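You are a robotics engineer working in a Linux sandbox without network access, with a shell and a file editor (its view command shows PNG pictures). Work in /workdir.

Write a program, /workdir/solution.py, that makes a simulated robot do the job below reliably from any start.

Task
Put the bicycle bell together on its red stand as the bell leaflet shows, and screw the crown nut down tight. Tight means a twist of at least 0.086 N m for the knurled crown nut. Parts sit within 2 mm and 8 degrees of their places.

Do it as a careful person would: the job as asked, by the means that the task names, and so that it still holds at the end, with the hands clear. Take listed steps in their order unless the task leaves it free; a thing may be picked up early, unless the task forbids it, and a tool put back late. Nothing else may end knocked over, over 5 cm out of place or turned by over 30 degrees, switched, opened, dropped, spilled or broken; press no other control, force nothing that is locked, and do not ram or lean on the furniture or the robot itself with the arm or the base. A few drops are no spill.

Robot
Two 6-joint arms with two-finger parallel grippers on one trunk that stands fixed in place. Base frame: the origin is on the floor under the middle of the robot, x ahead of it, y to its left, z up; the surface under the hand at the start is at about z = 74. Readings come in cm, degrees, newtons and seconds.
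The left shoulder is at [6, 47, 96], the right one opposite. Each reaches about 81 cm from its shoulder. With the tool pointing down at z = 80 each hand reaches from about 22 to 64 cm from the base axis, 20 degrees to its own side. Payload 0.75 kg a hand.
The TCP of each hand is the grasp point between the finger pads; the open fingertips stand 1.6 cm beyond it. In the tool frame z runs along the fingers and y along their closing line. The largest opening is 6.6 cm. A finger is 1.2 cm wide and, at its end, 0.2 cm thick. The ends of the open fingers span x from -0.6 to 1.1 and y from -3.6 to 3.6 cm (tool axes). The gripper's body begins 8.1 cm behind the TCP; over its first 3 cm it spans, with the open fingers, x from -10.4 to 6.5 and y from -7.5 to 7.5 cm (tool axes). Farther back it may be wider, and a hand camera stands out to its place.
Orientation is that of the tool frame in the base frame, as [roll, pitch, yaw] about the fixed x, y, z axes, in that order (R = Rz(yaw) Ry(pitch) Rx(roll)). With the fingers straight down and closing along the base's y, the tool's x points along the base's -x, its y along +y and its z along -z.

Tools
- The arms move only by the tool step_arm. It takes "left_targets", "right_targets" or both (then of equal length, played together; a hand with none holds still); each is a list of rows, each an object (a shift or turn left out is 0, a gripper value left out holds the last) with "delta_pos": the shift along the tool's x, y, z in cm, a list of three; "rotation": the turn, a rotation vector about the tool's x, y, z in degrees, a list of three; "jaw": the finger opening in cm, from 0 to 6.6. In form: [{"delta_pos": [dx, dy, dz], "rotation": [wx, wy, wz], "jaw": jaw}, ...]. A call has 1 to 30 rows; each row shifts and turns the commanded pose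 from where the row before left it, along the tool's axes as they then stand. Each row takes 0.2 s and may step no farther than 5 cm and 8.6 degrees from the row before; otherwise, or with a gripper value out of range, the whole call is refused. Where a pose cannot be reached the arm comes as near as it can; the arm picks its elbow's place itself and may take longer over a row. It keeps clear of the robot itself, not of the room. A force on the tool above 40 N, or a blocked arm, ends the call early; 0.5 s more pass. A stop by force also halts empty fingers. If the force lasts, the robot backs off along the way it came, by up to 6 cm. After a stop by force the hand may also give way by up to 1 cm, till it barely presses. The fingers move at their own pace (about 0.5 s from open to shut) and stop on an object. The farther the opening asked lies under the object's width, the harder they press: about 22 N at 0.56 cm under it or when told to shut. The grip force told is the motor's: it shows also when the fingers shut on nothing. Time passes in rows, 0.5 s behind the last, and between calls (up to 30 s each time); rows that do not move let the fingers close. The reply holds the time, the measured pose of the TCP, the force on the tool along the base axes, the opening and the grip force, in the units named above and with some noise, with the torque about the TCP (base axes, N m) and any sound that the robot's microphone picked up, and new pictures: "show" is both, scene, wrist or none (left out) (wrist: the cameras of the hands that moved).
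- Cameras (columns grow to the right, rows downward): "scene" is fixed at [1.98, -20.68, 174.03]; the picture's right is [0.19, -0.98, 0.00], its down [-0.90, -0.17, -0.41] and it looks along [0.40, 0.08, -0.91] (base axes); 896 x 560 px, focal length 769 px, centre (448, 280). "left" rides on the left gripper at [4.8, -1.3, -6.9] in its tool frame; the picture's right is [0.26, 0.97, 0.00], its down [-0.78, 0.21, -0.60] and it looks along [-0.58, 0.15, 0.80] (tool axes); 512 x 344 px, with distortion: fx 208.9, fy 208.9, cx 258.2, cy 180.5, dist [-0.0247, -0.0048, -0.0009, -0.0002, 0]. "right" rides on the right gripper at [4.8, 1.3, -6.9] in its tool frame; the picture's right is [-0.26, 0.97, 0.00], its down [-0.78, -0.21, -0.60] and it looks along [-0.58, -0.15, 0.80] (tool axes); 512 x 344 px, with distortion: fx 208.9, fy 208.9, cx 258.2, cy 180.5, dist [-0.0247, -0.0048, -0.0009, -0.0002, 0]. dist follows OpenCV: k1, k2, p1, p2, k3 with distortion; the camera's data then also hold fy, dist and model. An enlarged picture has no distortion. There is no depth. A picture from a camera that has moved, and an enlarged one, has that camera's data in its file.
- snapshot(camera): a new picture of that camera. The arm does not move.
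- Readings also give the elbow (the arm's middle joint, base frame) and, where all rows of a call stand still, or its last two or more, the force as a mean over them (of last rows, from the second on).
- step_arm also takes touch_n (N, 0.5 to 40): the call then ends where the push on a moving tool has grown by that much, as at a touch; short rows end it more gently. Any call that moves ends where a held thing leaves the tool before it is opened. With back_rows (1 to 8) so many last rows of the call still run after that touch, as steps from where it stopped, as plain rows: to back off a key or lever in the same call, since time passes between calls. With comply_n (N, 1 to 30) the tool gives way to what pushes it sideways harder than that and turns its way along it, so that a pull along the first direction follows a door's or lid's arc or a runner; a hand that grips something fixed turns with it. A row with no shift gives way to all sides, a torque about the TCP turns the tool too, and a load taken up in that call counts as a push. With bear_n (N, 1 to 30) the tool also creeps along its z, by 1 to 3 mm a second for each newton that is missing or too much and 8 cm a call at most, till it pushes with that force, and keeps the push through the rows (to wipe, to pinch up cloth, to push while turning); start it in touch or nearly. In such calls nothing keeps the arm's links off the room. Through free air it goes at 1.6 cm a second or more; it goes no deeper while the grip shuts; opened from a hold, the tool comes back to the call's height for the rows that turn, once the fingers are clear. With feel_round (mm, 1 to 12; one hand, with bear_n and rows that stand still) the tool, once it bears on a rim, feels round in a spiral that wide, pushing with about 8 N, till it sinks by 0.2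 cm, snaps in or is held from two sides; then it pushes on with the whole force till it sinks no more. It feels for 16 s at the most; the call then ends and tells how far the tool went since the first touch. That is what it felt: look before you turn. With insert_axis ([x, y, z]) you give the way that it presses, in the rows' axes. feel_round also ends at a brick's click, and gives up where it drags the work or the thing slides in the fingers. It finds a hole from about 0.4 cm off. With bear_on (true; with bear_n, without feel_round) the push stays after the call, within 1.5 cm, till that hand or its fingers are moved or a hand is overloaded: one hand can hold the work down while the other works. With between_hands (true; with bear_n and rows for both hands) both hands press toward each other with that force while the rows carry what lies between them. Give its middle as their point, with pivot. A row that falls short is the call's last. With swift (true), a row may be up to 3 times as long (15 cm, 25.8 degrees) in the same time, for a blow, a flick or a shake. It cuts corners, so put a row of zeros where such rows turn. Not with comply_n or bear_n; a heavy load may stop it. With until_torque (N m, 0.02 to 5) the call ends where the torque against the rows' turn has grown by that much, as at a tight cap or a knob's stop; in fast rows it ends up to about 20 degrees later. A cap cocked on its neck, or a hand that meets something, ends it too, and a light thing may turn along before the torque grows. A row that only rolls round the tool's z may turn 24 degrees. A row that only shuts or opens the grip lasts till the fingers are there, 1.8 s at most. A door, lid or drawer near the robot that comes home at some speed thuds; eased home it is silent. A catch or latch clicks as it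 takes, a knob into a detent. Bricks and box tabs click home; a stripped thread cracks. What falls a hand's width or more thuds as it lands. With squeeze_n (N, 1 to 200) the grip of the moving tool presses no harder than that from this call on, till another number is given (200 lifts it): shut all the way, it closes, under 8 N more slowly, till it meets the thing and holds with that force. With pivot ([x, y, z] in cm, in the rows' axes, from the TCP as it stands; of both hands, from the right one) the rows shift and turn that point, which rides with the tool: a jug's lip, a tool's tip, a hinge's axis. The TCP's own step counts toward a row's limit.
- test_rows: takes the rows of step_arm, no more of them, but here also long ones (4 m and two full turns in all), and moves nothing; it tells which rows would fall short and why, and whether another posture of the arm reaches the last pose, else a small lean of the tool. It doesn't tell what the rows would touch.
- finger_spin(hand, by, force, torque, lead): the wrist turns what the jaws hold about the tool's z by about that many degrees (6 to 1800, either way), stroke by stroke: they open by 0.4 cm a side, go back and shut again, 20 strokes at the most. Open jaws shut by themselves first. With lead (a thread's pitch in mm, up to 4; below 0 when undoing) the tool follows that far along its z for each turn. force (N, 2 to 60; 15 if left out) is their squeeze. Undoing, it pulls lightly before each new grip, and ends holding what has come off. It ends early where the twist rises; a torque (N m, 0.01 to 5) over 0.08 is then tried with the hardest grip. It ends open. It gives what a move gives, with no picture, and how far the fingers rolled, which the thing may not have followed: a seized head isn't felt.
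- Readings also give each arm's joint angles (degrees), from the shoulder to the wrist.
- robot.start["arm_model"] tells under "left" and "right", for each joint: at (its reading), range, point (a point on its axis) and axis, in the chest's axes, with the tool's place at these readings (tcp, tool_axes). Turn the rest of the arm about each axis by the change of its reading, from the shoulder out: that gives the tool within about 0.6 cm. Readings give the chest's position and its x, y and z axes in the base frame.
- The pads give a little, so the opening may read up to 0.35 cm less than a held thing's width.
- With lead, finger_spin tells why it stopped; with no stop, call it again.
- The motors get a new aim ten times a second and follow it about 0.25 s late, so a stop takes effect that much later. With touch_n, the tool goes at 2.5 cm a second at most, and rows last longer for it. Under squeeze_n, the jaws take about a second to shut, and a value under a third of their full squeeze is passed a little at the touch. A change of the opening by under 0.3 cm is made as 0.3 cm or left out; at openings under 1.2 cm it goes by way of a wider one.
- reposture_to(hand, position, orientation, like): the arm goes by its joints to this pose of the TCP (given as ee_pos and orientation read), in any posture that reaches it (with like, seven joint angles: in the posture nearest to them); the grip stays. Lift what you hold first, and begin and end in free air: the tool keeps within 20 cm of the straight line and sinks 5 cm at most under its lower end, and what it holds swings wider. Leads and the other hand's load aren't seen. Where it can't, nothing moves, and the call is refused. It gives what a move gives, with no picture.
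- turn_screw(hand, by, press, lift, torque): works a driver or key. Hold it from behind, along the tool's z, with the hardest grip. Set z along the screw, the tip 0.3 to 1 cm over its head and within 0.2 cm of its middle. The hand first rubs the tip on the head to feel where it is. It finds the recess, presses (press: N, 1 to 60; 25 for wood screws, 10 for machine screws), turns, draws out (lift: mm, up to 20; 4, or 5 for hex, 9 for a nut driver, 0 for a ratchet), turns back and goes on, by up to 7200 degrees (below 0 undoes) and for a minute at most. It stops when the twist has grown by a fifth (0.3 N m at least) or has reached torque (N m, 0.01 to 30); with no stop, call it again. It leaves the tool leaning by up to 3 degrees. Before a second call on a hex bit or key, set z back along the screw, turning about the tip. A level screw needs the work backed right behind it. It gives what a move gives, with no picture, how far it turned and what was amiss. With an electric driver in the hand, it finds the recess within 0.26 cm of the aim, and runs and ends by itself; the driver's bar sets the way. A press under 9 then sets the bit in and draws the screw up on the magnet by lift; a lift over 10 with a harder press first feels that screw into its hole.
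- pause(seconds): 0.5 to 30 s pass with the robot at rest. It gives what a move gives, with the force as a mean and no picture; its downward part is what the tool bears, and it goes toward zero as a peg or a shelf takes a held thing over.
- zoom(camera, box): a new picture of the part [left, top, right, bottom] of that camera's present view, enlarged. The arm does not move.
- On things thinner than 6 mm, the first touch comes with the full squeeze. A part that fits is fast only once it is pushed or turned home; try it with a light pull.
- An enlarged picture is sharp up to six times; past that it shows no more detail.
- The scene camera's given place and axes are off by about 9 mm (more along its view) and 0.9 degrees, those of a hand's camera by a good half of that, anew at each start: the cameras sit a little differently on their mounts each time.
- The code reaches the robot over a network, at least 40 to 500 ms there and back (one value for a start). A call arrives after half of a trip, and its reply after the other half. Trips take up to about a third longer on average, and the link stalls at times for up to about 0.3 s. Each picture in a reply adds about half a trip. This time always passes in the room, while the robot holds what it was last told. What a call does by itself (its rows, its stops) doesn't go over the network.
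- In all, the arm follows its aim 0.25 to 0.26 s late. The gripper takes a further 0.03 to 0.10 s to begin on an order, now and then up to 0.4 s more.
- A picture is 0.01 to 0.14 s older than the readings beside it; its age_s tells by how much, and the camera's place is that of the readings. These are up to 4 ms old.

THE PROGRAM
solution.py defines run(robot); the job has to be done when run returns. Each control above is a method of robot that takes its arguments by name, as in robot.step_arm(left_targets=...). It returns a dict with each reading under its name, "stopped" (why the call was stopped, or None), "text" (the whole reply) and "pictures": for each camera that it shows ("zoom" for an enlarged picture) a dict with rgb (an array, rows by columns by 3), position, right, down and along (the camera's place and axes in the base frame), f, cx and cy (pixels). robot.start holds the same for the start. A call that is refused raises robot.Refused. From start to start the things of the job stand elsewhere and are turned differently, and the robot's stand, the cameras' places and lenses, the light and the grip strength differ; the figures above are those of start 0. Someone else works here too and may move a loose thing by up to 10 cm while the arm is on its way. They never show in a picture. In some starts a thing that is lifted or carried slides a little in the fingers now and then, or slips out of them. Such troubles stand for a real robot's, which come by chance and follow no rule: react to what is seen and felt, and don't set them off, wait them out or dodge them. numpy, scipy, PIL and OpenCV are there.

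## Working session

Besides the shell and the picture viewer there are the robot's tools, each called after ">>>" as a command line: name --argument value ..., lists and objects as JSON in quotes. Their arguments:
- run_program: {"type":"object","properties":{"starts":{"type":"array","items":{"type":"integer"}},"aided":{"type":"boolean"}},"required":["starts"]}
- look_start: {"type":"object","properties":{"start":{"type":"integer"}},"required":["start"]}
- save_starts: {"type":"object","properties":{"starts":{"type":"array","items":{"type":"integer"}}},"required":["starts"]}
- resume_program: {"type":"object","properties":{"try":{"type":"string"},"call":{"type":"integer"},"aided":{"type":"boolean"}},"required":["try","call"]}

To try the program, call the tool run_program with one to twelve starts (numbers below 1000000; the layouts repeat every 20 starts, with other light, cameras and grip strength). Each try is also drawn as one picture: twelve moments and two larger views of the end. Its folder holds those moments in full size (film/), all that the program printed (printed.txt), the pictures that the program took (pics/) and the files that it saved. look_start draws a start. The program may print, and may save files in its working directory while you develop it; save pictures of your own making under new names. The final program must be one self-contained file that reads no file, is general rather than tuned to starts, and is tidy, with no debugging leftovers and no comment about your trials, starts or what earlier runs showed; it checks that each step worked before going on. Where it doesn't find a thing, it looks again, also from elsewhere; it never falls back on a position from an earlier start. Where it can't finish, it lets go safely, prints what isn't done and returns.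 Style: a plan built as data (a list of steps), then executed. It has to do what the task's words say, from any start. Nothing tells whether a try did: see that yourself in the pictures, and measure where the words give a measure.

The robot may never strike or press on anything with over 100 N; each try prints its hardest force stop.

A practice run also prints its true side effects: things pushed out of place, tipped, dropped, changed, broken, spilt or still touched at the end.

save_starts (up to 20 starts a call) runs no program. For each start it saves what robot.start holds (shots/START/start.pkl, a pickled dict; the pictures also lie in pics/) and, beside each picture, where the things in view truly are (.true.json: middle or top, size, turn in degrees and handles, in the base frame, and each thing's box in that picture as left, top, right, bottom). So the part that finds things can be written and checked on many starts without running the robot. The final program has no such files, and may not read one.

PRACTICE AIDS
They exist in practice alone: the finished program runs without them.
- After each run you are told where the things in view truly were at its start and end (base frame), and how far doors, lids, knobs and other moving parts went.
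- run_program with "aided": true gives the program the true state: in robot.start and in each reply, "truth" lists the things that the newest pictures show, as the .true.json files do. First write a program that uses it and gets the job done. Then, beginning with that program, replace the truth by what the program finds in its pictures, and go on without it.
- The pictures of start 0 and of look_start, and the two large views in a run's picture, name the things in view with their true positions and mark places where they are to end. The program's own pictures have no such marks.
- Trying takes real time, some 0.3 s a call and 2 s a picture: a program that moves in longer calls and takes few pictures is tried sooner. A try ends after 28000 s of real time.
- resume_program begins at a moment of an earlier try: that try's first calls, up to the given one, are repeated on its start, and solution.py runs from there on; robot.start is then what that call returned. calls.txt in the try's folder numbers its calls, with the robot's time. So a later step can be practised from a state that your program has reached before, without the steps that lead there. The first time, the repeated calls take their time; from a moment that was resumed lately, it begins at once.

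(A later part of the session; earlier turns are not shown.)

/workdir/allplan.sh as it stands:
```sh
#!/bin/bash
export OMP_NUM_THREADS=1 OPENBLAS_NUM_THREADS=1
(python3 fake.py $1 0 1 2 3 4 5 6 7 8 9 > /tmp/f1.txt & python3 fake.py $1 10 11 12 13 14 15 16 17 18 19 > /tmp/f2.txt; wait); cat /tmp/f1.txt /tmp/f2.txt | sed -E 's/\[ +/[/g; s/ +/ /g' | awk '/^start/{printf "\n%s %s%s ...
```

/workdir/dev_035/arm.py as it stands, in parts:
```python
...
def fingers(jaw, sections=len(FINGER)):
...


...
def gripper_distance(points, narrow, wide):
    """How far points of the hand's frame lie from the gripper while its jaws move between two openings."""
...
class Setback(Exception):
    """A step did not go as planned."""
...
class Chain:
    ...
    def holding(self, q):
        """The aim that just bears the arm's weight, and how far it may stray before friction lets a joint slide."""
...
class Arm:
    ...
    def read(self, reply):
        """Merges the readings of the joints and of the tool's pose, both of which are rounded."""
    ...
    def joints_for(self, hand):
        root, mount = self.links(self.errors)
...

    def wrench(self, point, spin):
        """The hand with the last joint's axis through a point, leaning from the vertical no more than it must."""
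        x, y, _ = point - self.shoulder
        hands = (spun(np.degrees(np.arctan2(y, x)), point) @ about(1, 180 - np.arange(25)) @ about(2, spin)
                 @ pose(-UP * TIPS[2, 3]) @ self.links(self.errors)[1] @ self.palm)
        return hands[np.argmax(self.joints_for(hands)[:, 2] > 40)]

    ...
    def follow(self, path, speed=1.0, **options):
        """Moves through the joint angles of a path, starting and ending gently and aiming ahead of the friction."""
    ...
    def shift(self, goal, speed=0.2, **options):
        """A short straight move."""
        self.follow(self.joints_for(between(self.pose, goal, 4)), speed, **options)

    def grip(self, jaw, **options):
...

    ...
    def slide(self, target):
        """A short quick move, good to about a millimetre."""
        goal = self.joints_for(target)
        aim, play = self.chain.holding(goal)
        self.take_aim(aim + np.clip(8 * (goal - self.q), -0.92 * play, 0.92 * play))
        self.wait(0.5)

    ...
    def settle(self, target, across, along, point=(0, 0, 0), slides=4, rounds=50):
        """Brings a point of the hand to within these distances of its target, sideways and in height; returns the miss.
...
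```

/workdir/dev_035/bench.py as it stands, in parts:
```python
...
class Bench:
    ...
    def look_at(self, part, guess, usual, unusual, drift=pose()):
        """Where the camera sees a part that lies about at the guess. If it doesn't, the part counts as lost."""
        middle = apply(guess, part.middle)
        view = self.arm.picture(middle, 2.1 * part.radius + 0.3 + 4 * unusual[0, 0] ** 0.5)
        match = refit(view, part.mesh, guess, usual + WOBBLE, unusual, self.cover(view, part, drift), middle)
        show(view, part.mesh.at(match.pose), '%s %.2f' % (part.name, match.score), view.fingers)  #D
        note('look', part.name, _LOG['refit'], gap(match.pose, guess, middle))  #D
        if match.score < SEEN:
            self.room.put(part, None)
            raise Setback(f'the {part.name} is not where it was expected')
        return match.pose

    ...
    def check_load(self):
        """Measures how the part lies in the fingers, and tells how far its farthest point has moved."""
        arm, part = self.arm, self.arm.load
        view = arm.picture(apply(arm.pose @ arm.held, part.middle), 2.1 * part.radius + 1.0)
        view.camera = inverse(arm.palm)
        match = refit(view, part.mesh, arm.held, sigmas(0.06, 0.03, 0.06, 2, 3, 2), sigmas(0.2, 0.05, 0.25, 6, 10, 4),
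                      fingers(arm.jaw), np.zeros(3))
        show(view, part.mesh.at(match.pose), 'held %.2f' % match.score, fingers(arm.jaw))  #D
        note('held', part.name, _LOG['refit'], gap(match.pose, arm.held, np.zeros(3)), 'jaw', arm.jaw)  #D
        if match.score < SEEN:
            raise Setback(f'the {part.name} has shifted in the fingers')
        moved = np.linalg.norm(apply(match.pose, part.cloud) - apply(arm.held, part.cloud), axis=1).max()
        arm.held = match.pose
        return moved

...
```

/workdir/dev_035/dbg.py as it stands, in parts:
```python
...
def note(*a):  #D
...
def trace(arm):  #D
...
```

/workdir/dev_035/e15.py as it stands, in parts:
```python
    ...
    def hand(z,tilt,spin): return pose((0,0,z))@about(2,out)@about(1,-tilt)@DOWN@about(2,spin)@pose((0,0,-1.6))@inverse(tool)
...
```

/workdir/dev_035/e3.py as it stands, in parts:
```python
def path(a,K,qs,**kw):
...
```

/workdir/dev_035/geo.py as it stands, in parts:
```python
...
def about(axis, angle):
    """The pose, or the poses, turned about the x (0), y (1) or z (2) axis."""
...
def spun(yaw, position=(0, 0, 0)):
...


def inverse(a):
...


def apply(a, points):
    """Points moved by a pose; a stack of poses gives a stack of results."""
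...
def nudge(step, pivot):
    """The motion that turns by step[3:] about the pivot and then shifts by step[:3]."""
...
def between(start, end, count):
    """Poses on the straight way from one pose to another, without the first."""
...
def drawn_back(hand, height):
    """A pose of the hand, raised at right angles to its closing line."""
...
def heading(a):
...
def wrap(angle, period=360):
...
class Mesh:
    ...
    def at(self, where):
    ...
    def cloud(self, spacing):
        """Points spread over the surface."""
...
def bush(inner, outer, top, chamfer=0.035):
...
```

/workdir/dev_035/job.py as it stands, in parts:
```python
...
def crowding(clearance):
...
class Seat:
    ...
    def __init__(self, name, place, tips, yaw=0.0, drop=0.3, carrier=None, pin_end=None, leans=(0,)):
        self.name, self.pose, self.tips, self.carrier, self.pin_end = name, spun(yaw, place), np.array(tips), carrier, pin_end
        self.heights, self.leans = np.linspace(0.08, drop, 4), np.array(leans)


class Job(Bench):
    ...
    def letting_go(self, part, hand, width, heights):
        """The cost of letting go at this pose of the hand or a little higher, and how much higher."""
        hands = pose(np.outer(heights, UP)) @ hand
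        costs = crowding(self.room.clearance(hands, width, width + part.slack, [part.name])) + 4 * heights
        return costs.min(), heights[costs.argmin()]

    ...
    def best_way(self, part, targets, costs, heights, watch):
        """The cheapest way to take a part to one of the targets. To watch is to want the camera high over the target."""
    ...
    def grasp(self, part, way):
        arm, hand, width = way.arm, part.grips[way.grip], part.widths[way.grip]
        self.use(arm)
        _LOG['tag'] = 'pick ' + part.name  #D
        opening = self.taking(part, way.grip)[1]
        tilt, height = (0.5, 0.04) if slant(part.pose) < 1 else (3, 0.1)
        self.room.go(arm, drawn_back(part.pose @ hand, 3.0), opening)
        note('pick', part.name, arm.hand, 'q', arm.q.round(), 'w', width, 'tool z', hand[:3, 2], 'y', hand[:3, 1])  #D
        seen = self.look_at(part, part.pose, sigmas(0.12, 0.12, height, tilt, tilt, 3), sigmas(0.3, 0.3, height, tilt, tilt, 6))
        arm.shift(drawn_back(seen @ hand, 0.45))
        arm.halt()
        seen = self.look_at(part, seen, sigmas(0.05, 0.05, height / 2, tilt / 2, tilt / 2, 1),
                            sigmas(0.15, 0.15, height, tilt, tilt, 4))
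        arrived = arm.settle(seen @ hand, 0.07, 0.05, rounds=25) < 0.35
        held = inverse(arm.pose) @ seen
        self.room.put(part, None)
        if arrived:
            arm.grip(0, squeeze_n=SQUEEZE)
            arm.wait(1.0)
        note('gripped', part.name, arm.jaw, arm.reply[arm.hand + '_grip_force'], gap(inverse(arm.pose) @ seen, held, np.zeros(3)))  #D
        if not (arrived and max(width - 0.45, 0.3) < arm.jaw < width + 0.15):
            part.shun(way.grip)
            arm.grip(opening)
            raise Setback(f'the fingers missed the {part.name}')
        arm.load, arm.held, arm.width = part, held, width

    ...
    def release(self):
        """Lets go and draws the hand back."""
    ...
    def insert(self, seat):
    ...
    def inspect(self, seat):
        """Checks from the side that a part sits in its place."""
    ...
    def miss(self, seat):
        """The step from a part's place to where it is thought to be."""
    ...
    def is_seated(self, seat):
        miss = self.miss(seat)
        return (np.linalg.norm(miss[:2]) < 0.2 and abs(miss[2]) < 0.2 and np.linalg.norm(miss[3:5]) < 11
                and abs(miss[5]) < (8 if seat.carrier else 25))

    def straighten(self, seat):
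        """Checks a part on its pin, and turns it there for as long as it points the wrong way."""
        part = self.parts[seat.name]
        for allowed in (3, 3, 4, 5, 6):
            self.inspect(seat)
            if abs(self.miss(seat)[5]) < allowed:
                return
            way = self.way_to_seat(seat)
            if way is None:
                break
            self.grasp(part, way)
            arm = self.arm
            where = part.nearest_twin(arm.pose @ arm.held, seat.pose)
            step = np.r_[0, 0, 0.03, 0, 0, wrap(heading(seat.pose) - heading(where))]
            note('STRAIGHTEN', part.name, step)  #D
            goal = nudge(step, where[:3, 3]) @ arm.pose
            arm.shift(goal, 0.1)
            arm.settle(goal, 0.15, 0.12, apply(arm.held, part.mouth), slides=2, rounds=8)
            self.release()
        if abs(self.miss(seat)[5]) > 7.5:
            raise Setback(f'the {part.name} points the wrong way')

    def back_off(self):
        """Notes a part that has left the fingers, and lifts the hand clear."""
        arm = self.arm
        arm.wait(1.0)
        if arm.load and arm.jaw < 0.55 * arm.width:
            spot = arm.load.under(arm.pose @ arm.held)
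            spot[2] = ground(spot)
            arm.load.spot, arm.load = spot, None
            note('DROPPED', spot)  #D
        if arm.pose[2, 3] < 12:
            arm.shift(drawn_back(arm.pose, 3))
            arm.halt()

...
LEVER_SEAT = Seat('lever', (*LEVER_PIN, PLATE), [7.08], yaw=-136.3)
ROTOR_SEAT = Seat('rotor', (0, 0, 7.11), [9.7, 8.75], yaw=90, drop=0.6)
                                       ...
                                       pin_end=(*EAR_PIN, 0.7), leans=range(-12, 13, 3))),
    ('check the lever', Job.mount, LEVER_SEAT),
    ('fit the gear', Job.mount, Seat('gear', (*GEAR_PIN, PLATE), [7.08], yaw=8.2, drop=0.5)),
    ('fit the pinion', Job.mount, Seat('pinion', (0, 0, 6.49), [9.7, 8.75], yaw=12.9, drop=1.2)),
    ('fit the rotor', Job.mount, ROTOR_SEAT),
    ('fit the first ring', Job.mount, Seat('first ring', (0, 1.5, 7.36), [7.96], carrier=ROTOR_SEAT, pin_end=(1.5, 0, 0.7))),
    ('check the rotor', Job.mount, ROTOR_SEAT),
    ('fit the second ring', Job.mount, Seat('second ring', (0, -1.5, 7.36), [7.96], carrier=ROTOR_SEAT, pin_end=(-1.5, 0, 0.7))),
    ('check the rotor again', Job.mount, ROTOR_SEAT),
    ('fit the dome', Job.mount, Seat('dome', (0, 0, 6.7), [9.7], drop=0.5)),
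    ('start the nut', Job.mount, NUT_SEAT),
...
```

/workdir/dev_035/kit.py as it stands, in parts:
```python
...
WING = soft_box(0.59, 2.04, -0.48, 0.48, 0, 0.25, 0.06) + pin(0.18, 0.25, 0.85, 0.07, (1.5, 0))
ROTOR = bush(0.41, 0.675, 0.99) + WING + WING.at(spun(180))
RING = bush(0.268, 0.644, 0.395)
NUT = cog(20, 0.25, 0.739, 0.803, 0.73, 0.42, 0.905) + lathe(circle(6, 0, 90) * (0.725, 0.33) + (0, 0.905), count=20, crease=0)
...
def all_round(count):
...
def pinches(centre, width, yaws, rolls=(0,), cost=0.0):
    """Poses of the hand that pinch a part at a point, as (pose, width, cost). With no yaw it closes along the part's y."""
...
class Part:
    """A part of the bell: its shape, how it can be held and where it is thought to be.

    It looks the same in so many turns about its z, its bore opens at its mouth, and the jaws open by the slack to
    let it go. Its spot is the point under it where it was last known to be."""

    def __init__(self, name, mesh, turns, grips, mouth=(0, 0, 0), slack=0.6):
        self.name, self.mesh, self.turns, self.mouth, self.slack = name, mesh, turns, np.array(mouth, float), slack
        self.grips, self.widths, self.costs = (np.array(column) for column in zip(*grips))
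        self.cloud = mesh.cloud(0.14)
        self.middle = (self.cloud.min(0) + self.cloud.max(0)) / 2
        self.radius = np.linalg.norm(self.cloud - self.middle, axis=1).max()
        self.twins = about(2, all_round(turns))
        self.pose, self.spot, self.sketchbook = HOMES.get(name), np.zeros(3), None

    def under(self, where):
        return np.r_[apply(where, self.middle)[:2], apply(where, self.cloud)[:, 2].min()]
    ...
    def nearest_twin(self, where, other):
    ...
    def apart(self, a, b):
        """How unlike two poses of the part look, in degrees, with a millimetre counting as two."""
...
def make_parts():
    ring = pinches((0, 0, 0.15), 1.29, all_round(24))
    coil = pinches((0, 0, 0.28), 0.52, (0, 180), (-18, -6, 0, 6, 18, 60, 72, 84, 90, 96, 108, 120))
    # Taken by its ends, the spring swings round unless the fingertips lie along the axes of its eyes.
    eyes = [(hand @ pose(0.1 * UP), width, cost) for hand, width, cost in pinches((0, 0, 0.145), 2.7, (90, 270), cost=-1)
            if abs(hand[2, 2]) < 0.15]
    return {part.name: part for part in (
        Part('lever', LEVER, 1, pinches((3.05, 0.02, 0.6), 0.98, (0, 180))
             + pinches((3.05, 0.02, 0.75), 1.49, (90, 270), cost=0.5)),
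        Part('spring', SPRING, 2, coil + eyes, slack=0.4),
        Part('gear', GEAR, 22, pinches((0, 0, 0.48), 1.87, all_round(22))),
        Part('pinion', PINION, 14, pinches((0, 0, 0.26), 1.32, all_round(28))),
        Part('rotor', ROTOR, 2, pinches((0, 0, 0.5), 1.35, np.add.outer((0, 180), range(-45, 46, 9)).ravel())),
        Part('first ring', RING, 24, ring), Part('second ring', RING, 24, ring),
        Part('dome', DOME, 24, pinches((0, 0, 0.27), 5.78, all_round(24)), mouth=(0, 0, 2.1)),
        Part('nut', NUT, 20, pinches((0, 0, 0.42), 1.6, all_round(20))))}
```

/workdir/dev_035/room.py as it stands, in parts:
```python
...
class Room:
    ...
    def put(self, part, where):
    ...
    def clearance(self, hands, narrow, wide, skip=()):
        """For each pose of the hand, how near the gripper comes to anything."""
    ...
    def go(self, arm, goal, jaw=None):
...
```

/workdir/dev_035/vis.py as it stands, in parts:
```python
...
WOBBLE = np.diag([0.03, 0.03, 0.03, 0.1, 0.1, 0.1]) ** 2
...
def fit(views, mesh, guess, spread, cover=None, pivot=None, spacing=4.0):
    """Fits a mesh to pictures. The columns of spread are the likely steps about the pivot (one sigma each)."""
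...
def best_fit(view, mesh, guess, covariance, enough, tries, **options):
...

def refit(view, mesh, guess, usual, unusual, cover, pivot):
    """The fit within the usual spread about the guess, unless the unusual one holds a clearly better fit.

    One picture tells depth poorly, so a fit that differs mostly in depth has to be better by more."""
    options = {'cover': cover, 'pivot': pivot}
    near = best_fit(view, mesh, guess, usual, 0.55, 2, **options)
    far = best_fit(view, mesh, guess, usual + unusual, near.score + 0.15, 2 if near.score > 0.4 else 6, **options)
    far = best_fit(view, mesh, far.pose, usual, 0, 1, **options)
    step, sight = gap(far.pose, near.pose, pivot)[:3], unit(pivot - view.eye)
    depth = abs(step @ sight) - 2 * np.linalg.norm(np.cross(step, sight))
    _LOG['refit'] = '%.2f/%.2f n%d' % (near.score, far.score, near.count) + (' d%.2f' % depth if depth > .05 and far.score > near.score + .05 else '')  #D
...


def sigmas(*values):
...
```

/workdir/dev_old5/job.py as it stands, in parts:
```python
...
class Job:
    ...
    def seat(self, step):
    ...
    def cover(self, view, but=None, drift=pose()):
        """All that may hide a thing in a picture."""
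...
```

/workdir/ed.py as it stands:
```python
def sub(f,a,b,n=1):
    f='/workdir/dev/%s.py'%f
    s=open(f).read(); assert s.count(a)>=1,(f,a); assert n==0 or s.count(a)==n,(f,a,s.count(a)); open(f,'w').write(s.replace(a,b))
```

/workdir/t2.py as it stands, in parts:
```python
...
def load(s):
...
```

```bash
cd /workdir && sed -n 218,234p runs/035_start504/log.txt | cut -c1-200; echo; sed -n 198,222p runs/035_start514/log.txt | cut -c1-200; echo; grep -h -A1 "gripped .* ring" runs/035_start5*/log.txt | grep -v '^--' | cut -c1-130
```

```text
[1387 148] ## step 10 calls None
[1387 148] ===== first ring
[1387 150] way first ring seat 1.987 left tilt 0 [-0.062  1.539]
[1400 150] pick first ring left q [-30.  44.  77. -22.  69. -62.] w 1.290 tool z [-0.288 -0.288 -0.914] y [-0.707  0.707  0.   ]
[1400 150] look first ring 0.57/0.64 n281 d0.08 [ 0.08   0.005  0.105  0.136  0.066 -0.053]
[1407 151] look first ring 0.61/0.62 n352 [ 0.027 -0.007  0.043  0.03   0.015  0.024]
[1414 151]    settled 2 slides left 2 aims 0 s 5 [ 0.042 -0.003  0.032 -0.139 -0.04   0.027]
[1418 151] gripped first ring 0.030 0.100 [ 0.142  0.176  0.572 -0.436 -0.117 -0.034]
[1420 151] SETBACK fit the first ring the fingers missed the first ring
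[1427 151] ===== first ring
[1440 157] EXAMINE first ring merits [0.669 0.593] score 0.437 [ 1.313 19.046  0.198] tilt 0 yaw -105 low 0.00 sights 0.55 | 13.0 t0 z0.00, 13.0 t0 z0.00, 12.8 t0 z0.00, 12.6 t0 z0.00, 11.3 t0 z0.00,
[1440 157]       truth striker ring [ 1.3 19.1  0.2] yaw 170.000 tilt 180
[1440 157]       truth striker ring [ 6.6 20.   1. ] yaw -90.000 tilt 0
[1440 158] way first ring seat 3.526 left tilt 0 [-0.062  1.539]
[1462 158] pick first ring left q [-47.  34.  98.  35.  34. 111.] w 1.290 tool z [-0.105  0.393 -0.914] y [0.966 0.259 0.   ]
[1462 158] look first ring 0.42/0.41 n277 [-0.029  0.071  0.013 -0.054 -0.027 -0.463]
[1468 159] look first ring 0.38/0.52 n347 d0.10 [0.023 0.011 0.155 0.062 0.034 0.087]

[1012 125] ## step 10 calls None
[1012 125] ===== first ring
[1012 126] way first ring seat 2.292 left tilt 0 [-0.011  1.517]
[1021 126] pick first ring left q [-34.  42.  82. -34.  66. -65.] w 1.290 tool z [-0.354 -0.354 -0.866] y [-0.707  0.707  0.   ]
[1021 127] look first ring 0.66/0.73 n284 d0.06 [ 0.069 -0.015  0.114  0.143  0.273  0.04 ]
[1026 127] look first ring 0.65/0.66 n362 [ 0.016 -0.008  0.063  0.012  0.004 -0.011]
[1041 127]    settled 8 slides left 3 aims 2 s 13 [0.017 0.066 0.033 0.2   0.095 0.419]
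[1045 127] gripped first ring 1.220 9.300 [ 0.047 -0.003  0.084 -0.056  0.107  0.084]
[1049 127] SETBACK fit the first ring stopped in row 8 (left hand): the held thing left the tool; the commanded pose is now the measured one
[1051 127] DROPPED [-0.088 20.066  0.   ]
[1055 127] ===== first ring
[1067 132] EXAMINE first ring merits [0.267 0.19 ] score 0.548 [-0.248 19.972  1.098] tilt 0 yaw -90 low 0.90 sights 0.50 | 17.1 t0 z0.90, 16.9 t0 z0.90, 16.9 t0 z0.90, 16.9 t0 z0.90, 16.9 t0 z0.90,
[1067 132]       truth striker ring [-0.2 20.   1. ] yaw -90.000 tilt 0
[1067 132]       truth striker ring [ 6.6 20.   1. ] yaw -90.000 tilt 0
[1067 134] way first ring seat 2.160 left tilt 0 [-0.011  1.517]
[1079 134] pick first ring left q [-38.  49.  67. -21.  81. -49.] w 1.290 tool z [ 0.105 -0.393 -0.914] y [-0.966 -0.259  0.   ]
[1079 134] look first ring 0.65/0.67 n288 [ 0.021 -0.004  0.061  0.173 -0.188  0.107]
[1083 134] look first ring 0.60/0.61 n367 [ 0.006 -0.005  0.012 -0.032 -0.024  0.003]
[1115 134]    settled 19 slides left 1 aims 7 s 29 [ 0.012 -0.008 -0.047  0.019 -0.103 -0.036]
[1118 134] gripped first ring 1.150 9.000 [ 0.085 -0.     0.025  0.01   0.106 -0.04 ]
[1123 134] held first ring 0.68/0.69 n311 [ 0.075 -0.007  0.02   0.085  0.267  0.076] jaw 1.150
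[1123 134] way first ring seat 1.525 left tilt 0 [-0.011  1.517]
[1131 136] drift 0.75/0.76 n542 [ 0.025 -0.     0.049  0.052  0.106  0.01 ]
[1131 136] held first ring 0.71/0.71 n311 [ 0.003 -0.003 -0.009  0.157  0.352 -0.071] jaw 1.150
[1131 136] hover q [ -53.   50.   54.  -18.   57. -139.] oblique 10 release 0.080 0.891 moved 0.015

[1507 136] gripped first ring 1.180 10.200 [-0.011  0.037  0.07  -0.07   0.038 -0.064]
[1513 136] held first ring 0.66/0.66 n291 [ 0.029 -0.021  0.057  0.356  0.025  0.214] jaw 1.180
[1662 149] gripped second ring 1.220 9.500 [-0.023 -0.124 -0.035  0.168 -0.02   0.018]
[1668 150] held second ring 0.59/0.60 n309 [-0.031 -0.042 -0.014  0.181 -0.305 -0.008] jaw 1.220
[1242 129] gripped first ring 1.220 8.400 [-0.009  0.042  0.072 -0.039 -0.008 -0.022]
[1247 129] held first ring 0.60/0.61 n339 [0.021 0.007 0.009 0.504 0.358 0.21 ] jaw 1.220
[1404 145] gripped second ring 1.160 10.300 [ 0.058  0.028  0.195  0.031  0.137 -0.084]
[1409 146] held second ring 0.56/0.57 n309 [ 0.03  -0.002  0.065  0.645  0.454  0.036] jaw 1.160
[1418 151] gripped first ring 0.030 0.100 [ 0.142  0.176  0.572 -0.436 -0.117 -0.034]
[1420 151] SETBACK fit the first ring the fingers missed the first ring
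[1481 159] gripped first ring 1.160 9.100 [-0.043  0.014  0.057  0.025 -0.036  0.065]
[1487 159] held first ring 0.65/0.66 n253 [-0.05   0.035 -0.012  0.456  0.013 -0.494] jaw 1.160
[1802 182] gripped second ring 1.160 13.300 [ 0.018 -0.085  0.133  0.057 -0.007  0.119]
[1807 183] held second ring 0.66/0.66 n314 [ 0.163 -0.037  0.009 -1.418 -0.118 -0.892] jaw 1.160
[1975 155] gripped first ring 1.120 12.100 [ 0.048  0.011  0.169 -0.199  0.021  0.274]
[1979 155] SETBACK fit the first ring stopped in row 1 (left hand): the held thing left the tool; the commanded pose is now the me
[2051 162] gripped first ring 1.150 11.400 [-0.053  0.042  0.018 -0.215  0.109  0.016]
[2057 162] held first ring 0.73/0.71 n289 [-0.022 -0.011  0.032  0.304 -0.661  0.026] jaw 1.150
[2330 186] gripped second ring 1.150 10.800 [ 0.006  0.025 -0.013 -0.009  0.165 -0.329]
[2336 186] held second ring 0.65/0.66 n297 [ 0.054 -0.051  0.01  -0.508  0.656  0.577] jaw 1.150
[1296 135] gripped first ring 1.230 8.200 [ 0.018 -0.012 -0.08  -0.188  0.138 -0.028]
[1301 135] held first ring 0.58/0.59 n332 [ 0.008 -0.052 -0.089 -0.117  0.334 -0.041] jaw 1.230
[1464 148] gripped second ring 1.150 12.700 [-0.094 -0.008  0.127 -0.028 -0.21   0.095]
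[1469 149] held second ring 0.48/0.48 n301 [ 0.019  0.022  0.025  0.258  0.174 -0.042] jaw 1.150
[1037 134] gripped first ring 1.220 9.300 [ 0.054  0.115  0.076 -0.352  0.069  0.173]
[1041 135] held first ring 0.69/0.70 n351 [ 0.042  0.026  0.021 -0.086  0.416  0.089] jaw 1.220
[1191 150] gripped second ring 1.220 9.300 [ 0.001 -0.007 -0.025 -0.007 -0.001 -0.002]
[1196 150] held second ring 0.71/0.71 n351 [ 0.015  0.01  -0.034  0.291 -0.137 -0.275] jaw 1.220
[1022 129] gripped first ring 1.220 8.900 [-0.018  0.061 -0.059  0.207 -0.047 -0.325]
[1027 129] held first ring 0.74/0.74 n305 [-0.018  0.042 -0.05   0.654 -0.718  0.346] jaw 1.220
[1118 140] gripped second ring 1.160 11.700 [-0.    -0.013  0.067  0.021  0.091 -0.076]
[1123 140] held second ring 0.63/0.63 n253 [ 0.061 -0.     0.015  0.122  0.03   0.035] jaw 1.160
[1283 158] gripped first ring 1.160 10.000 [ 0.023  0.05   0.11  -0.118  0.044 -0.004]
[1288 158] held first ring 0.64/0.64 n309 [ 0.026 -0.038  0.032  0.227 -0.23   0.095] jaw 1.160
[1400 174] gripped second ring 1.160 10.300 [ 0.061 -0.007  0.104  0.036  0.308  0.021]
[1405 175] held second ring 0.51/0.50 n315 [ 0.095 -0.006 -0.005 -1.09   0.325 -0.513] jaw 1.160
[1165 137] gripped first ring 1.150 9.000 [-0.025  0.062  0.062 -0.149 -0.026 -0.277]
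[1170 138] held first ring 0.64/0.64 n289 [0.098 0.009 0.019 0.107 0.334 0.032] jaw 1.150
[1310 151] gripped second ring 1.230 8.800 [-0.023 -0.034 -0.063  0.046 -0.189 -0.037]
[1315 152] held second ring 0.58/0.59 n325 [-0.001 -0.035 -0.061  0.06  -0.164  0.205] jaw 1.230
[1045 127] gripped first ring 1.220 9.300 [ 0.047 -0.003  0.084 -0.056  0.107  0.084]
[1049 127] SETBACK fit the first ring stopped in row 8 (left hand): the held thing left the tool; the commanded pose is now the me
[1118 134] gripped first ring 1.150 9.000 [ 0.085 -0.     0.025  0.01   0.106 -0.04 ]
[1123 134] held first ring 0.68/0.69 n311 [ 0.075 -0.007  0.02   0.085  0.267  0.076] jaw 1.150
[1231 146] gripped second ring 1.150 10.400 [-0.058 -0.034  0.072  0.088 -0.019  0.031]
[1236 146] held second ring 0.59/0.59 n308 [ 0.067 -0.037  0.026 -1.097 -0.782  0.147] jaw 1.150
[1121 138] gripped first ring 1.230 8.300 [-0.002 -0.015 -0.002  0.043  0.009  0.049]
[1125 139] held first ring 0.72/0.72 n339 [-0.017 -0.057 -0.003  0.115 -0.331  1.216] jaw 1.230
[1261 151] gripped second ring 1.140 11.400 [-0.032  0.043 -0.018 -0.057 -0.101 -0.056]
[1266 151] held second ring 0.55/0.55 n288 [ 0.019  0.045  0.003  0.227  0.373 -0.614] jaw 1.130
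[1128 152] gripped first ring 1.230 8.900 [-0.009  0.01   0.106  0.067  0.106  0.156]
[1132 152] held first ring 0.61/0.62 n336 [ 0.009  0.005  0.009  0.036 -0.096  0.237] jaw 1.230
[1258 165] gripped second ring 1.140 9.700 [-0.096 -0.01   0.038  0.077 -0.282  0.346]
[1263 165] held second ring 0.57/0.57 n296 [-0.005 -0.051  0.014 -0.022  0.124  0.587] jaw 1.140
```

```bash
cd /workdir && cat > st1.py <<'E'
import re,glob,sys,numpy as np,collections
D=collections.defaultdict(list)
def vec(l): return np.array(list(map(float,re.findall(r'\[([-\d. e]+)\]',l[l.index(']')+1:])[-1].split())))
for f in sorted(sum((glob.glob('runs/%s*/log.txt'%r) for r in sys.argv[1:]),[])):
    L=open(f).read().split('\n')
    for i,l in enumerate(L):
        m=re.match(r'\[\d+ \d+\] pick (\w+(?: ring)?) (left|right)',l)
        if not m: continue
        try:
            a,b=vec(L[i+1]),vec(L[i+2]); s=vec(L[i+3]); g=vec(L[i+4]); h=vec(L[i+5]) if 'held' in L[i+5] else np.full(6,np.nan)
            if 'gripped' not in L[i+4]: continue
            D[m[1]].append((a[2],b[2],a[2]+b[2],s[2],g[2],h[2]))
        except Exception as e: pass
np.set_printoptions(precision=3,suppress=True,linewidth=200)
for k,v in D.items():
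    v=np.array(v); print('%-12s'%k,len(v),'mean',np.nanmean(v,0),'sd',np.nanstd(v,0),'tot',np.sort(v[:,2]).round(2))
E
python3 st1.py 035 033
```

```text
lever        23 mean [-0.004  0.004 -0.001  0.006  0.04  -0.005] sd [0.032 0.011 0.032 0.044 0.066 0.023] tot [-0.1  -0.07 -0.04 -0.02 -0.02 -0.01 -0.   -0.   -0.    0.    0.    0.    0.    0.01  0.01  0.01  0.02  0.02  0.03  0.03  0.04  0.04  0.04]
spring       25 mean [-0.006 -0.006 -0.013 -0.018 -0.017  0.004] sd [0.033 0.018 0.039 0.064 0.077 0.12 ] tot [-0.11 -0.08 -0.06 -0.04 -0.04 -0.03 -0.03 -0.03 -0.03 -0.02 -0.02 -0.02 -0.02 -0.01 -0.01 -0.01  0.    0.    0.01  0.01  0.02  0.03  0.03  0.06  0.07]
gear         20 mean [ 0.02   0.011  0.031  0.001 -0.002 -0.021] sd [0.016 0.012 0.022 0.029 0.098 0.063] tot [-0.01 -0.    0.02  0.02  0.02  0.02  0.02  0.02  0.02  0.03  0.03  0.03  0.04  0.04  0.04  0.04  0.05  0.05  0.06  0.1 ]
pinion       19 mean [ 0.02   0.012  0.033  0.001 -0.03  -0.055] sd [0.02  0.017 0.035 0.029 0.123 0.107] tot [-0.08 -0.03  0.01  0.02  0.03  0.03  0.03  0.03  0.04  0.04  0.04  0.04  0.04  0.04  0.05  0.06  0.06  0.08  0.08]
rotor        34 mean [ 0.047  0.01   0.057  0.004 -0.006 -0.014] sd [0.032 0.012 0.036 0.028 0.091 0.048] tot [-0.04 -0.   -0.    0.    0.    0.01  0.03  0.03  0.03  0.04  0.04  0.05  0.06  0.06  0.07  0.07  0.07  0.07  0.07  0.07  0.07  0.08  0.08  0.08  0.08  0.08  0.08  0.08  0.09  0.09  0.1   0.1   0.12
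  0.12]
first ring   20 mean [ 0.11   0.012  0.122  0.013  0.037 -0.016] sd [0.062 0.042 0.049 0.026 0.152 0.056] tot [0.01 0.05 0.05 0.07 0.07 0.08 0.11 0.12 0.13 0.13 0.14 0.14 0.14 0.15 0.16 0.17 0.17 0.17 0.17 0.2 ]
second ring  19 mean [0.038 0.046 0.085 0.01  0.041 0.002] sd [0.114 0.055 0.129 0.024 0.087 0.043] tot [-0.44  0.04  0.04  0.07  0.08  0.1   0.1   0.11  0.11  0.11  0.11  0.11  0.12  0.14  0.14  0.15  0.16  0.18  0.18]
dome         19 mean [-0.014 -0.    -0.015  0.002  0.    -0.009] sd [0.045 0.021 0.056 0.03  0.094 0.044] tot [-0.19 -0.1  -0.05 -0.03 -0.03 -0.02 -0.02 -0.01 -0.01 -0.01 -0.01  0.01  0.01  0.01  0.01  0.02  0.03  0.03  0.09]
nut          20 mean [ 0.026  0.012  0.038  0.01  -0.013 -0.048] sd [0.029 0.013 0.029 0.028 0.093 0.061] tot [0.   0.01 0.01 0.02 0.02 0.02 0.02 0.02 0.03 0.03 0.03 0.03 0.04 0.05 0.05 0.05 0.06 0.07 0.09 0.13]
```

```bash
cd /workdir && export OMP_NUM_THREADS=1 OPENBLAS_NUM_THREADS=1; grep -n -i -E "force|stopp" runs/035_start504/calls.txt | head; python3 - <<'E'
import pickle,numpy as np,glob
np.set_printoptions(precision=2,suppress=True,linewidth=200)
for r in sorted(glob.glob('runs/035_start5*')):
    f=open(r+'/trace.pkl','rb'); T=[]
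    while True:
        try: T.append(pickle.load(f))
        except EOFError: break
    F=np.array([np.linalg.norm(t[5]) for t in T]); k=np.argsort(-F)[:4]
    print(r,[(int(T[i][1]),T[i][7],round(F[i])) for i in k])
E
sed -n 305,316p runs/035_start503/log.txt | cut -c1-180; sed -n 274,292p runs/035_start518/log.txt | cut -c1-180
```

```text
runs/035_start501 [(2165, 'screw', 24), (743, 'insert spring', 23), (56, 'cal', 23), (2286, 'screw', 23)]
runs/035_start503 [(279, 'survey', 21), (267, 'survey', 20), (656, 'insert spring', 19), (173, 'cal', 18)]
runs/035_start504 [(2745, 'screw', 23), (55, 'cal', 21), (2747, 'screw', 21), (2525, 'screw', 20)]
runs/035_start505 [(3672, 'screw', 23), (1764, 'pick rotor', 22), (324, 'survey', 22), (309, 'survey', 22)]
runs/035_start506 [(2477, 'screw', 26), (2116, 'screw', 25), (2479, 'screw', 25), (2178, 'screw', 25)]
runs/035_start508 [(120, 'cal', 23), (147, 'cal', 21), (247, 'survey', 20), (1890, 'screw', 19)]
runs/035_start510 [(1774, 'screw', 22), (1792, 'screw', 22), (1925, 'screw', 21), (1924, 'screw', 21)]
runs/035_start512 [(129, 'cal', 25), (157, 'cal', 20), (254, 'survey', 20), (2140, 'screw', 20)]
runs/035_start513 [(1398, 'inspect second ring', 23), (87, 'cal', 22), (2052, 'screw', 22), (1970, 'screw', 21)]
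runs/035_start514 [(77, 'cal', 23), (1473, 'pick nut', 21), (1474, 'pick nut', 20), (1462, 'pick nut', 20)]
runs/035_start518 [(78, 'cal', 24), (45, 'cal', 22), (1446, 'survey', 22), (1343, 'insert second ring', 22)]
runs/035_start519 [(2007, 'screw', 23), (45, 'cal', 22), (1975, 'screw', 22), (1733, 'survey', 22)]
[1709 173] look dome 0.53/0.52 n171 [ 0.03   0.015 -0.017 -0.165  0.691  0.187]
[1709 173] INSPECT dome [ 0.017  0.012 -0.017 -0.164  0.691  0.187]
[1709 173]       truth chrome dome [0.  0.  7.8] yaw 92.000 tilt 1
[1709 173] ## step 15 calls None
[1709 173] ===== nut
[1709 174] way nut seat 1.188 right tilt 0 [0. 0.]
[1709 174]    tight route -0.334
[1725 174] pick nut right q [ 54.  39.  88.  30.  41. 110.] w 1.600 tool z [ 0.407 -0.    -0.914] y [-0. -1.  0.]
[1725 175] look nut 0.56/0.60 n184 [ 0.052 -0.028  0.015  0.025  0.033 -0.089]
[1731 175] look nut 0.59/0.63 n214 [-0.01  -0.     0.011 -0.011  0.024 -0.037]
[1738 175]    settled 3 slides left 3 aims 1 s 5 [-0.049 -0.02   0.031 -0.084  0.312 -0.328]
[1742 175] gripped nut 1.530 10.100 [ 0.047  0.007 -0.004 -0.002  0.116  0.12 ]
[1398 175] EXAMINE dome merits [0.047 0.064] score 0.251 [-1.518 -1.775  3.08 ] tilt 0 yaw -127 low 1.98 sights 0.59 | 2.5 t0 z1.98, 0.7 t10 z1.98, 0.7 t11 z1.97, 0.5 t23 z0.87, 0.
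[1398 175]       truth chrome dome [-8.9 -1.4  1.1] yaw 98.000 tilt 0
[1448 179] leads dome 0.48 [-9.  -1.4  0. ] 0.42 [-2.9 -3.5  6.2] 0.38 [-3.  -3.2  7. ] 0.32 [-7.2 -1.   2. ] 0.27 [-7.2 -6.2  2. ]
[1463 188] EXAMINE dome merits [0.513 0.551] score 0.557 [-8.926 -1.433  1.1  ] tilt 0 yaw -150 low 0.00 sights 0.46 | 16.4 t0 z0.00, 16.3 t0 z0.00, 15.9 t0 z0.00, 15.9 t0 z0.00, 1
[1463 188]       truth chrome dome [-8.9 -1.4  1.1] yaw 98.000 tilt 0
[1463 190] way dome seat 1.751 right tilt 0 [0. 0.]
[1482 190]    tight route -0.281
[1491 190] pick dome right q [ 60.  39.  85.  -8.  71. -38.] w 5.780 tool z [ 0.08   0.298 -0.951] y [ 0.966 -0.259  0.   ]
[1491 191] look dome 0.62/0.61 n213 [ 0.008  0.132  0.007  0.013 -0.258 -0.147]
[1495 191] look dome 0.61/0.65 n217 [-0.007  0.02  -0.02   0.09  -0.025 -0.016]
[1501 191]    settled 2 slides left 2 aims 0 s 3 [-0.037 -0.024 -0.035 -0.047  0.153 -0.051]
[1504 191] gripped dome 5.640 8.200 [-0.023 -0.219 -0.043  0.306 -0.149  0.07 ]
[1508 192] held dome 0.64/0.62 n216 [ 0.009 -0.045 -0.051 -0.505 -0.522  0.641] jaw 5.640
[1508 192] way dome seat 0.721 right tilt 0 [0. 0.]
[1508 192]    tight route -0.256
[1517 194] drift 0.64/0.70 n156 [-0.018  0.032  0.045  0.064  0.023 -0.015]
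[1517 194] held dome 0.48/0.32 n209 [-0.022 -0.01  -0.033  0.142 -0.914  0.18 ] jaw 5.640
[1517 194] hover q [ 53.  45.  61. -10.  86. -49.] oblique 12 release 0.080 0.320 moved 0.085
[1529 194]    settled 6 slides left 3 aims 2 s 9 [ 0.014  0.03  -0.06  -0.126 -0.226  0.017]
```

```bash
cd /workdir && export OMP_NUM_THREADS=1 OPENBLAS_NUM_THREADS=1; ./allplan.sh all > /tmp/before.txt; cat > /tmp/e1.py <<'E'
import sys; sys.path.insert(0,'/workdir')
from ed import sub
sub('kit',"RING = bush(0.268, 0.644, 0.395)","RING = bush(0.27, 0.65, 0.4)")
sub('kit',"ring = pinches((0, 0, 0.15), 1.29, all_round(24))","ring = pinches((0, 0, 0.14), 1.3, all_round(24))")
sub('kit',"""            if abs(hand[2, 2]) < 0.15]
""","""            if abs(hand[2, 2]) < 0.15]
    # A finger that brushes a wing turns the rotor in the grip.
    wings = (WING + WING.at(spun(180))).cloud(0.14)
    hub = [grip for grip in pinches((0, 0, 0.55), 1.35, np.add.outer((0, 180), range(-45, 46, 9)).ravel())
           if gripper_distance(apply(inverse(grip[0]), wings), 1.25, 1.35).min() > 0.12]
""")
sub('kit',"""        Part('rotor', ROTOR, 2, pinches((0, 0, 0.5), 1.35, np.add.outer((0, 180), range(-45, 46, 9)).ravel())),
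""","""        Part('rotor', ROTOR, 2, hub, swings=range(12, 180, 12)),
""")
sub('kit',"""    It looks the same in so many turns about its z, its bore opens at its mouth, and the jaws open by the slack to
    let it go. Its spot is the point under it where it was last known to be.\"\"\"

    def __init__(self, name, mesh, turns, grips, mouth=(0, 0, 0), slack=0.6):
        self.name, self.mesh, self.turns, self.mouth, self.slack = name, mesh, turns, np.array(mouth, float), slack
""","""    It looks the same in so many turns about its z, and may swing about that by these angles unnoticed. Its bore opens
    at its mouth, and the jaws open by the slack to let it go. Its spot is the point under it where it last was.\"\"\"

    def __init__(self, name, mesh, turns, grips, swings=(), mouth=(0, 0, 0), slack=0.6):
        self.name, self.mesh, self.turns, self.swings = name, mesh, turns, swings
        self.mouth, self.slack = np.array(mouth, float), slack
""")
sub('vis',"""def refit(view, mesh, guess, usual, unusual, cover, pivot):
    \"\"\"The fit within the usual spread about the guess, unless the unusual one holds a clearly better fit.
""","""def refit(view, mesh, guess, usual, unusual, cover, pivot, swings=()):
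    \"\"\"The fit within the usual spread about the guess, unless the unusual one or a swing holds a clearly better fit.
""")
sub('vis',"""    far = best_fit(view, mesh, far.pose, usual, 0, 1, **options)
""","""    for angle in swings if near.score < 0.5 else ():
        swung = best_fit(view, mesh, guess @ about(2, angle), usual + sigmas(0.1, 0.1, 0, 0, 0, 4), 0, 1, **options)
        far = max(far, swung, key=lambda match: match.score)
    far = best_fit(view, mesh, far.pose, usual, 0, 1, **options)
""")
sub('bench',"""        match = refit(view, part.mesh, guess, usual + WOBBLE, unusual, self.cover(view, part, drift), middle)
""","""        match = refit(view, part.mesh, guess, usual + WOBBLE, unusual, self.cover(view, part, drift), apply(guess, part.mouth),
                      part.swings)
""")
sub('bench',"""                      fingers(arm.jaw), np.zeros(3))
""","""                      fingers(arm.jaw), np.zeros(3), part.swings)
""")
sub('arm',"""        self.follow(self.joints_for(between(self.pose, goal, 4)), speed, **options)
""","""        self.follow(self.joints_on_from_here(between(self.pose, goal, 4)), speed, **options)
""")
sub('arm',"""        goal = self.joints_for(target)
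        aim, play = self.chain.holding(goal)
""","""        goal = self.joints_on_from_here(target)
        aim, play = self.chain.holding(goal)
""")
sub('arm',"""    def wrench(self, point, spin):""","""    def joints_on_from_here(self, hands):
        q = self.joints_for(hands)
        if np.abs(q - self.q).max() > 180:
            raise Setback('the wrist cannot turn so far')
        return q

    def wrench(self, point, spin):""")
sub('job',"np.linspace(0.08, drop, 4)","np.geomspace(0.08, drop, 5)")
sub('job',"""        costs = crowding(self.room.clearance(hands, width, width + part.slack, [part.name])) + 4 * heights
""","""        clearance = self.room.clearance(hands, width, width + part.slack, [part.name])
        costs = crowding(clearance) + (np.maximum(0.17 - clearance, 0) / 0.06) ** 2 + 4 * heights
""")
sub('job',"""        arm.shift(drawn_back(seen @ hand, 0.45))
""","""        if part.apart(seen, part.pose) > 15:
            self.room.put(part, seen)
            raise Setback(f'the {part.name} has moved')
        arm.shift(drawn_back(seen @ hand, 0.45))
""")
sub('job',"""        return (np.linalg.norm(miss[:2]) < 0.2 and abs(miss[2]) < 0.2 and np.linalg.norm(miss[3:5]) < 11
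                and abs(miss[5]) < (8 if seat.carrier else 25))
""","""        return (np.linalg.norm(miss[:2]) < 0.2 and abs(miss[2]) < 0.2 and np.linalg.norm(miss[3:5]) < 11
                and (abs(miss[5]) < 8 or not seat.carrier))
""")
old=open('/workdir/dev/job.py').read()
i=old.index('    def straighten(self, seat):'); j=old.index('    def back_off(self):')
sub('job',old[i:j],'''    def straighten(self, seat, allowed=3):
        """Checks a part on its pin, and turns it there for as long as it points the wrong way by more than is allowed."""
        part = self.parts[seat.name]
        if part.pose is None or not self.is_seated(seat):
            self.room.put(part, seat.pose)
        for limit in np.linspace(allowed, 6.5, 6):
            self.inspect(seat)
            angle = self.miss(seat)[5]
            if abs(angle) < limit:
                return
            way = self.best_way(part, part.pose @ about(2, [np.clip(-angle, -25, 25)]), np.zeros(1), seat.heights, True)
            if way is None:
                break
            self.grasp(part, way)
            arm = self.arm
            where = part.nearest_twin(arm.pose @ arm.held, seat.pose)
            step = np.r_[0, 0, 0.03, 0, 0, np.clip(wrap(heading(seat.pose) - heading(where)), -28, 28)]
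            note('STRAIGHTEN', part.name, step)  #D
            goal = nudge(step, where[:3, 3]) @ arm.pose
            try:
                arm.shift(goal, 0.1)
                arm.settle(goal, 0.15, 0.12, apply(arm.held, part.mouth), slides=2, rounds=8)
            finally:
                self.release()
        raise Setback(f'the {part.name} points the wrong way')

''')
sub('job',"""    ('check the lever', Job.mount, LEVER_SEAT),
""","")
sub('job',"""    ('fit the gear', Job.mount,""","""    ('check the lever', Job.straighten, LEVER_SEAT, 4),
    ('fit the gear', Job.mount,""")
sub('job',"""    ('fit the rotor', Job.mount, ROTOR_SEAT),
""","""    ('check the lever again', Job.straighten, LEVER_SEAT, 5),
    ('fit the rotor', Job.mount, ROTOR_SEAT),
""")
sub('job',"('check the rotor', Job.mount, ROTOR_SEAT)","('check the rotor', Job.straighten, ROTOR_SEAT)")
sub('job',"""    ('check the rotor again', Job.mount, ROTOR_SEAT),
""","""    ('check the rotor again', Job.straighten, ROTOR_SEAT),
    ('check the lever once more', Job.straighten, LEVER_SEAT, 5),
""")
E
python3 /tmp/e1.py && ./build.sh arm kit find room cal bench job && ./allplan.sh all > /tmp/after.txt; cat /tmp/before.txt; cat /tmp/after.txt
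```

```text
0 [44.-4.]: lev 1.8r e70; spr 4.1r e60; gea 1.5l e57; pin 2.3l e57; rot 1.0l e59; fir 1.9l e57; sec 3.0l e53; dom 9.9l e57; nut 1.1l e58;
1 [44.1.]: lev 3.7r e48; spr REST 0.8l e61; spr 4.1l e52; gea 1.3l e67; pin 1.7l e61; rot 0.9l e67; fir 1.7l e66; sec 2.1l e56; dom 1.8r e59; nut 1.3r e59;
2 [44.-4.]: lev 1.7r e63; spr 4.1r e60; gea 1.5l e57; pin 2.3l e57; rot 1.1l e59; fir 2.0l e57; sec 3.0l e53; dom 1.7r e74; nut 1.2l e58;
3 [39.6.]: lev 1.0l e62; spr 5.4l e47; gea 1.4l e91; pin 1.7l e87; rot 1.1l e64; fir 1.8l e90; sec 2.0l e83; dom 1.8r e61; nut 1.4l e81;
4 [44.-4.]: lev 8.7r e65; spr 4.8r e80; gea 1.5l e57; pin 2.3l e57; rot 1.1l e59; fir 1.9l e57; sec 3.0l e53; dom 1.8r e74; nut 1.1l e58;
5 [49.1.]: lev 5.9r e55; spr 4.1r e60; gea 1.5l e56; pin 2.3l e57; rot 1.0l e60; fir 2.0l e56; sec 3.0l e52; dom 2.1r e63; nut 1.1l e59;
6 [49.6.]: lev 2.8r e70; spr 3.4l e56; gea 1.4l e65; pin 1.8l e59; rot 1.0l e66; fir 1.8l e64; sec 2.2l e61; dom 3.3r e53; nut 2.4r e54;
7 [39.6.]: lev 1.2r e82; spr 9.5r e64; gea 1.3l e91; pin 1.7l e87; rot 1.0l e64; fir 1.8l e90; sec 1.9l e83; dom 1.9r e61; nut 1.4r e62;
8 [44.6.]: lev 1.9r e73; spr 4.2r e58; gea 1.4l e79; pin 1.8l e75; rot 1.1l e78; fir 1.8l e78; sec 2.0l e71; dom 1.5l e87; nut 1.7r e59;
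9 [44.-4.]: lev 2.0l e69; spr REST 14.8r e78; spr REST 8.0l e97; spr 4.1r e60; gea 1.5l e57; pin 2.4l e57; rot 1.1l e59; fir 2.0l e57; sec 3.0l e53; dom 1.7r e74; nut 2.7r e55;
10 [44.-4.]: lev 2.3r e58; spr 4.2r e60; gea 1.5l e57; pin 2.3l e57; rot 1.0l e59; fir 1.9l e57; sec 2.9l e53; dom 1.8r e74; nut 1.3r e74;
11 [44.-4.]: lev 2.1l e69; spr 3.6r e86; gea 1.5l e57; pin 2.4l e57; rot 1.1l e59; fir 2.0l e57; sec 3.0l e53; dom 1.7r e74; nut 1.2l e58;
12 [44.6.]: lev 6.3r e51; spr 4.3r e58; gea 1.4l e79; pin 1.8l e75; rot 1.1l e78; fir 1.8l e78; sec 2.0l e71; dom 1.5l e79; nut 1.7r e59;
13 [39.1.]: lev 2.2r e59; spr 4.9r e72; gea 1.4l e79; pin 1.7l e74; rot 1.1l e75; fir 1.8l e79; sec 1.9l e70; dom 1.7r e71; nut 1.2r e68;
14 [39.-9.]: lev 1.9r e93; spr 3.7r e59; gea 1.6l e62; pin 2.2r e56; rot 1.5l e56; fir 2.1l e62; sec 3.4l e49; dom 1.7r e97; nut REST 9.4r e68; nut 1.3r e96;
15 [44.-4.]: lev 2.4l e68; spr 4.1r e86; gea 1.5l e57; pin 2.3l e57; rot 1.0l e59; fir 1.9l e57; sec 3.0l e53; dom 3.3l e73; nut 1.3r e74;
16 [49.1.]: lev 4.4r e90; spr 6.3r e60; gea 1.5l e56; pin 2.3l e57; rot 1.0l e60; fir 2.0l e56; sec 3.0l e52; dom 1.6l e62; nut 1.6r e60;
17 [44.11.]: lev REST 6.0r e77; lev 1.6r e64; spr 8.9l e50; gea 1.4l e89; pin 1.8l e85; rot 1.0l e63; fir 1.8l e88; sec 2.0l e83; dom 1.5l e90; nut 1.0l e89;
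18 [39.-9.]: lev 2.1r e93; spr 3.9r e75; gea 1.6l e62; pin 2.3r e56; rot 1.5l e56; fir 2.1l e62; sec 3.3l e49; dom 1.8r e97;
19 [44.-4.]: lev 2.1r e66; spr 8.7r e46; gea 1.5l e57; pin 2.3l e57; rot 1.0l e59; fir 1.9l e57; sec 2.9l e53; dom 1.7r e74; nut 1.3r e74;

0 [44.-4.]: lev 1.8r e70; spr 4.1r e60; gea 1.5l e57; pin 2.3l e51; rot 1.1l e56; fir 1.9l e57; sec 3.0l e53; dom 9.9l e57; nut 1.1l e58;
1 [44.1.]: lev 3.7r e48; spr REST 0.8l e61; spr 4.5l e47; gea 1.3l e67; pin 1.7l e61; rot 0.9l e67; fir 1.7l e66; sec 2.1l e56; dom 1.8r e59; nut 1.3r e59;
2 [44.-4.]: lev 1.7r e63; spr 4.1r e60; gea 1.5l e57; pin 2.4l e51; rot 1.2l e56; fir 1.9l e57; sec 2.9l e53; dom 1.7r e74; nut 1.2l e58;
3 [39.6.]: lev 1.0l e62; spr 5.4l e47; gea 1.4l e91; pin 1.7l e87; rot 1.1l e78; fir 1.8l e90; sec 1.9l e83; dom 1.8r e61; nut 1.4l e81;
4 [44.-4.]: lev 8.7r e65; spr 4.8r e80; gea 1.5l e57; pin 2.3l e51; rot 1.1l e56; fir 1.9l e57; sec 2.9l e53; dom 1.8r e74; nut 1.1l e58;
5 [49.1.]: lev 5.9r e55; spr 4.2r e65; gea 1.5l e56; pin 2.4l e51; rot 1.1l e56; fir 2.0l e56; sec 3.0l e52; dom 2.1r e63; nut 1.1l e59;
6 [49.6.]: lev 2.8r e70; spr 3.4l e56; gea 1.4l e65; pin 1.8l e59; rot 1.0l e66; fir 1.7l e64; sec 2.2l e55; dom 3.3r e53; nut 2.4r e54;
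7 [39.6.]: lev 1.2r e82; spr 9.6r e65; gea 1.3l e91; pin 1.7l e87; rot 1.1l e78; fir 1.7l e90; sec 1.9l e83; dom 1.9r e61; nut 1.4r e62;
8 [44.6.]: lev 1.9r e73; spr 4.2r e58; gea 1.4l e79; pin 1.8l e75; rot 1.1l e80; fir 1.7l e78; sec 1.9l e71; dom 1.5l e87; nut 1.7r e59;
9 [44.-4.]: lev 2.0l e69; spr REST 14.8r e78; spr REST 8.0l e97; spr 4.1r e60; gea 1.5l e57; pin 2.4l e51; rot 1.2l e56; fir 1.9l e57; sec 3.0l e53; dom 1.7r e74; nut 2.7r e55;
10 [44.-4.]: lev 2.3r e58; spr 4.2r e60; gea 1.5l e57; pin 2.3l e51; rot 1.1l e56; fir 1.9l e57; sec 2.9l e53; dom 1.8r e74; nut 1.3r e74;
11 [44.-4.]: lev 2.1l e69; spr 3.9r e80; gea 1.5l e57; pin 2.4l e51; rot 1.2l e56; fir 1.9l e57; sec 3.0l e53; dom 1.7r e74; nut 1.2l e58;
12 [44.6.]: lev 6.3r e51; spr 4.3r e58; gea 1.4l e79; pin 1.8l e75; rot 1.1l e80; fir 1.7l e78; sec 1.9l e71; dom 1.5l e79; nut 1.7r e59;
13 [39.1.]: lev 2.2r e59; spr 4.9r e72; gea 1.4l e79; pin 1.7l e74; rot 1.1l e75; fir 1.7l e79; sec 1.9l e70; dom 1.7r e71; nut 1.2r e68;
14 [39.-9.]: lev 1.9r e93; spr 3.7r e75; gea 1.6l e62; pin 2.2r e56; rot 1.5l e56; fir 2.1l e62; sec 3.3l e49; dom 1.7r e97; nut REST 9.4r e68; nut 1.3r e96;
15 [44.-4.]: lev 2.4l e68; spr 4.1r e60; gea 1.5l e57; pin 2.3l e51; rot 1.1l e56; fir 1.9l e57; sec 3.0l e53; dom 3.3l e73; nut 1.3r e74;
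16 [49.1.]: lev 4.4r e90; spr 6.3r e63; gea 1.5l e56; pin 2.4l e51; rot 1.1l e56; fir 2.0l e56; sec 3.0l e52; dom 1.6l e62; nut 1.6r e60;
17 [44.11.]: lev REST 6.0r e77; lev 1.6r e64; spr 9.3l e50; gea 1.4l e89; pin 1.8l e85; rot 1.1l e60; fir 1.7l e88; sec 1.9l e83; dom 1.5l e90; nut 1.0l e89;
18 [39.-9.]: lev 2.1r e93; spr 3.9r e75; gea 1.6l e62; pin 2.3r e56; rot 1.5l e56; fir 2.0l e62; sec 3.3l e49; dom 1.8r e97;
19 [44.-4.]: lev 2.1r e66; spr 8.7r e46; gea 1.5l e57; pin 2.3l e51; rot 1.1l e56; fir 1.9l e57; sec 2.9l e53; dom 1.7r e74; nut 1.3r e74;
```

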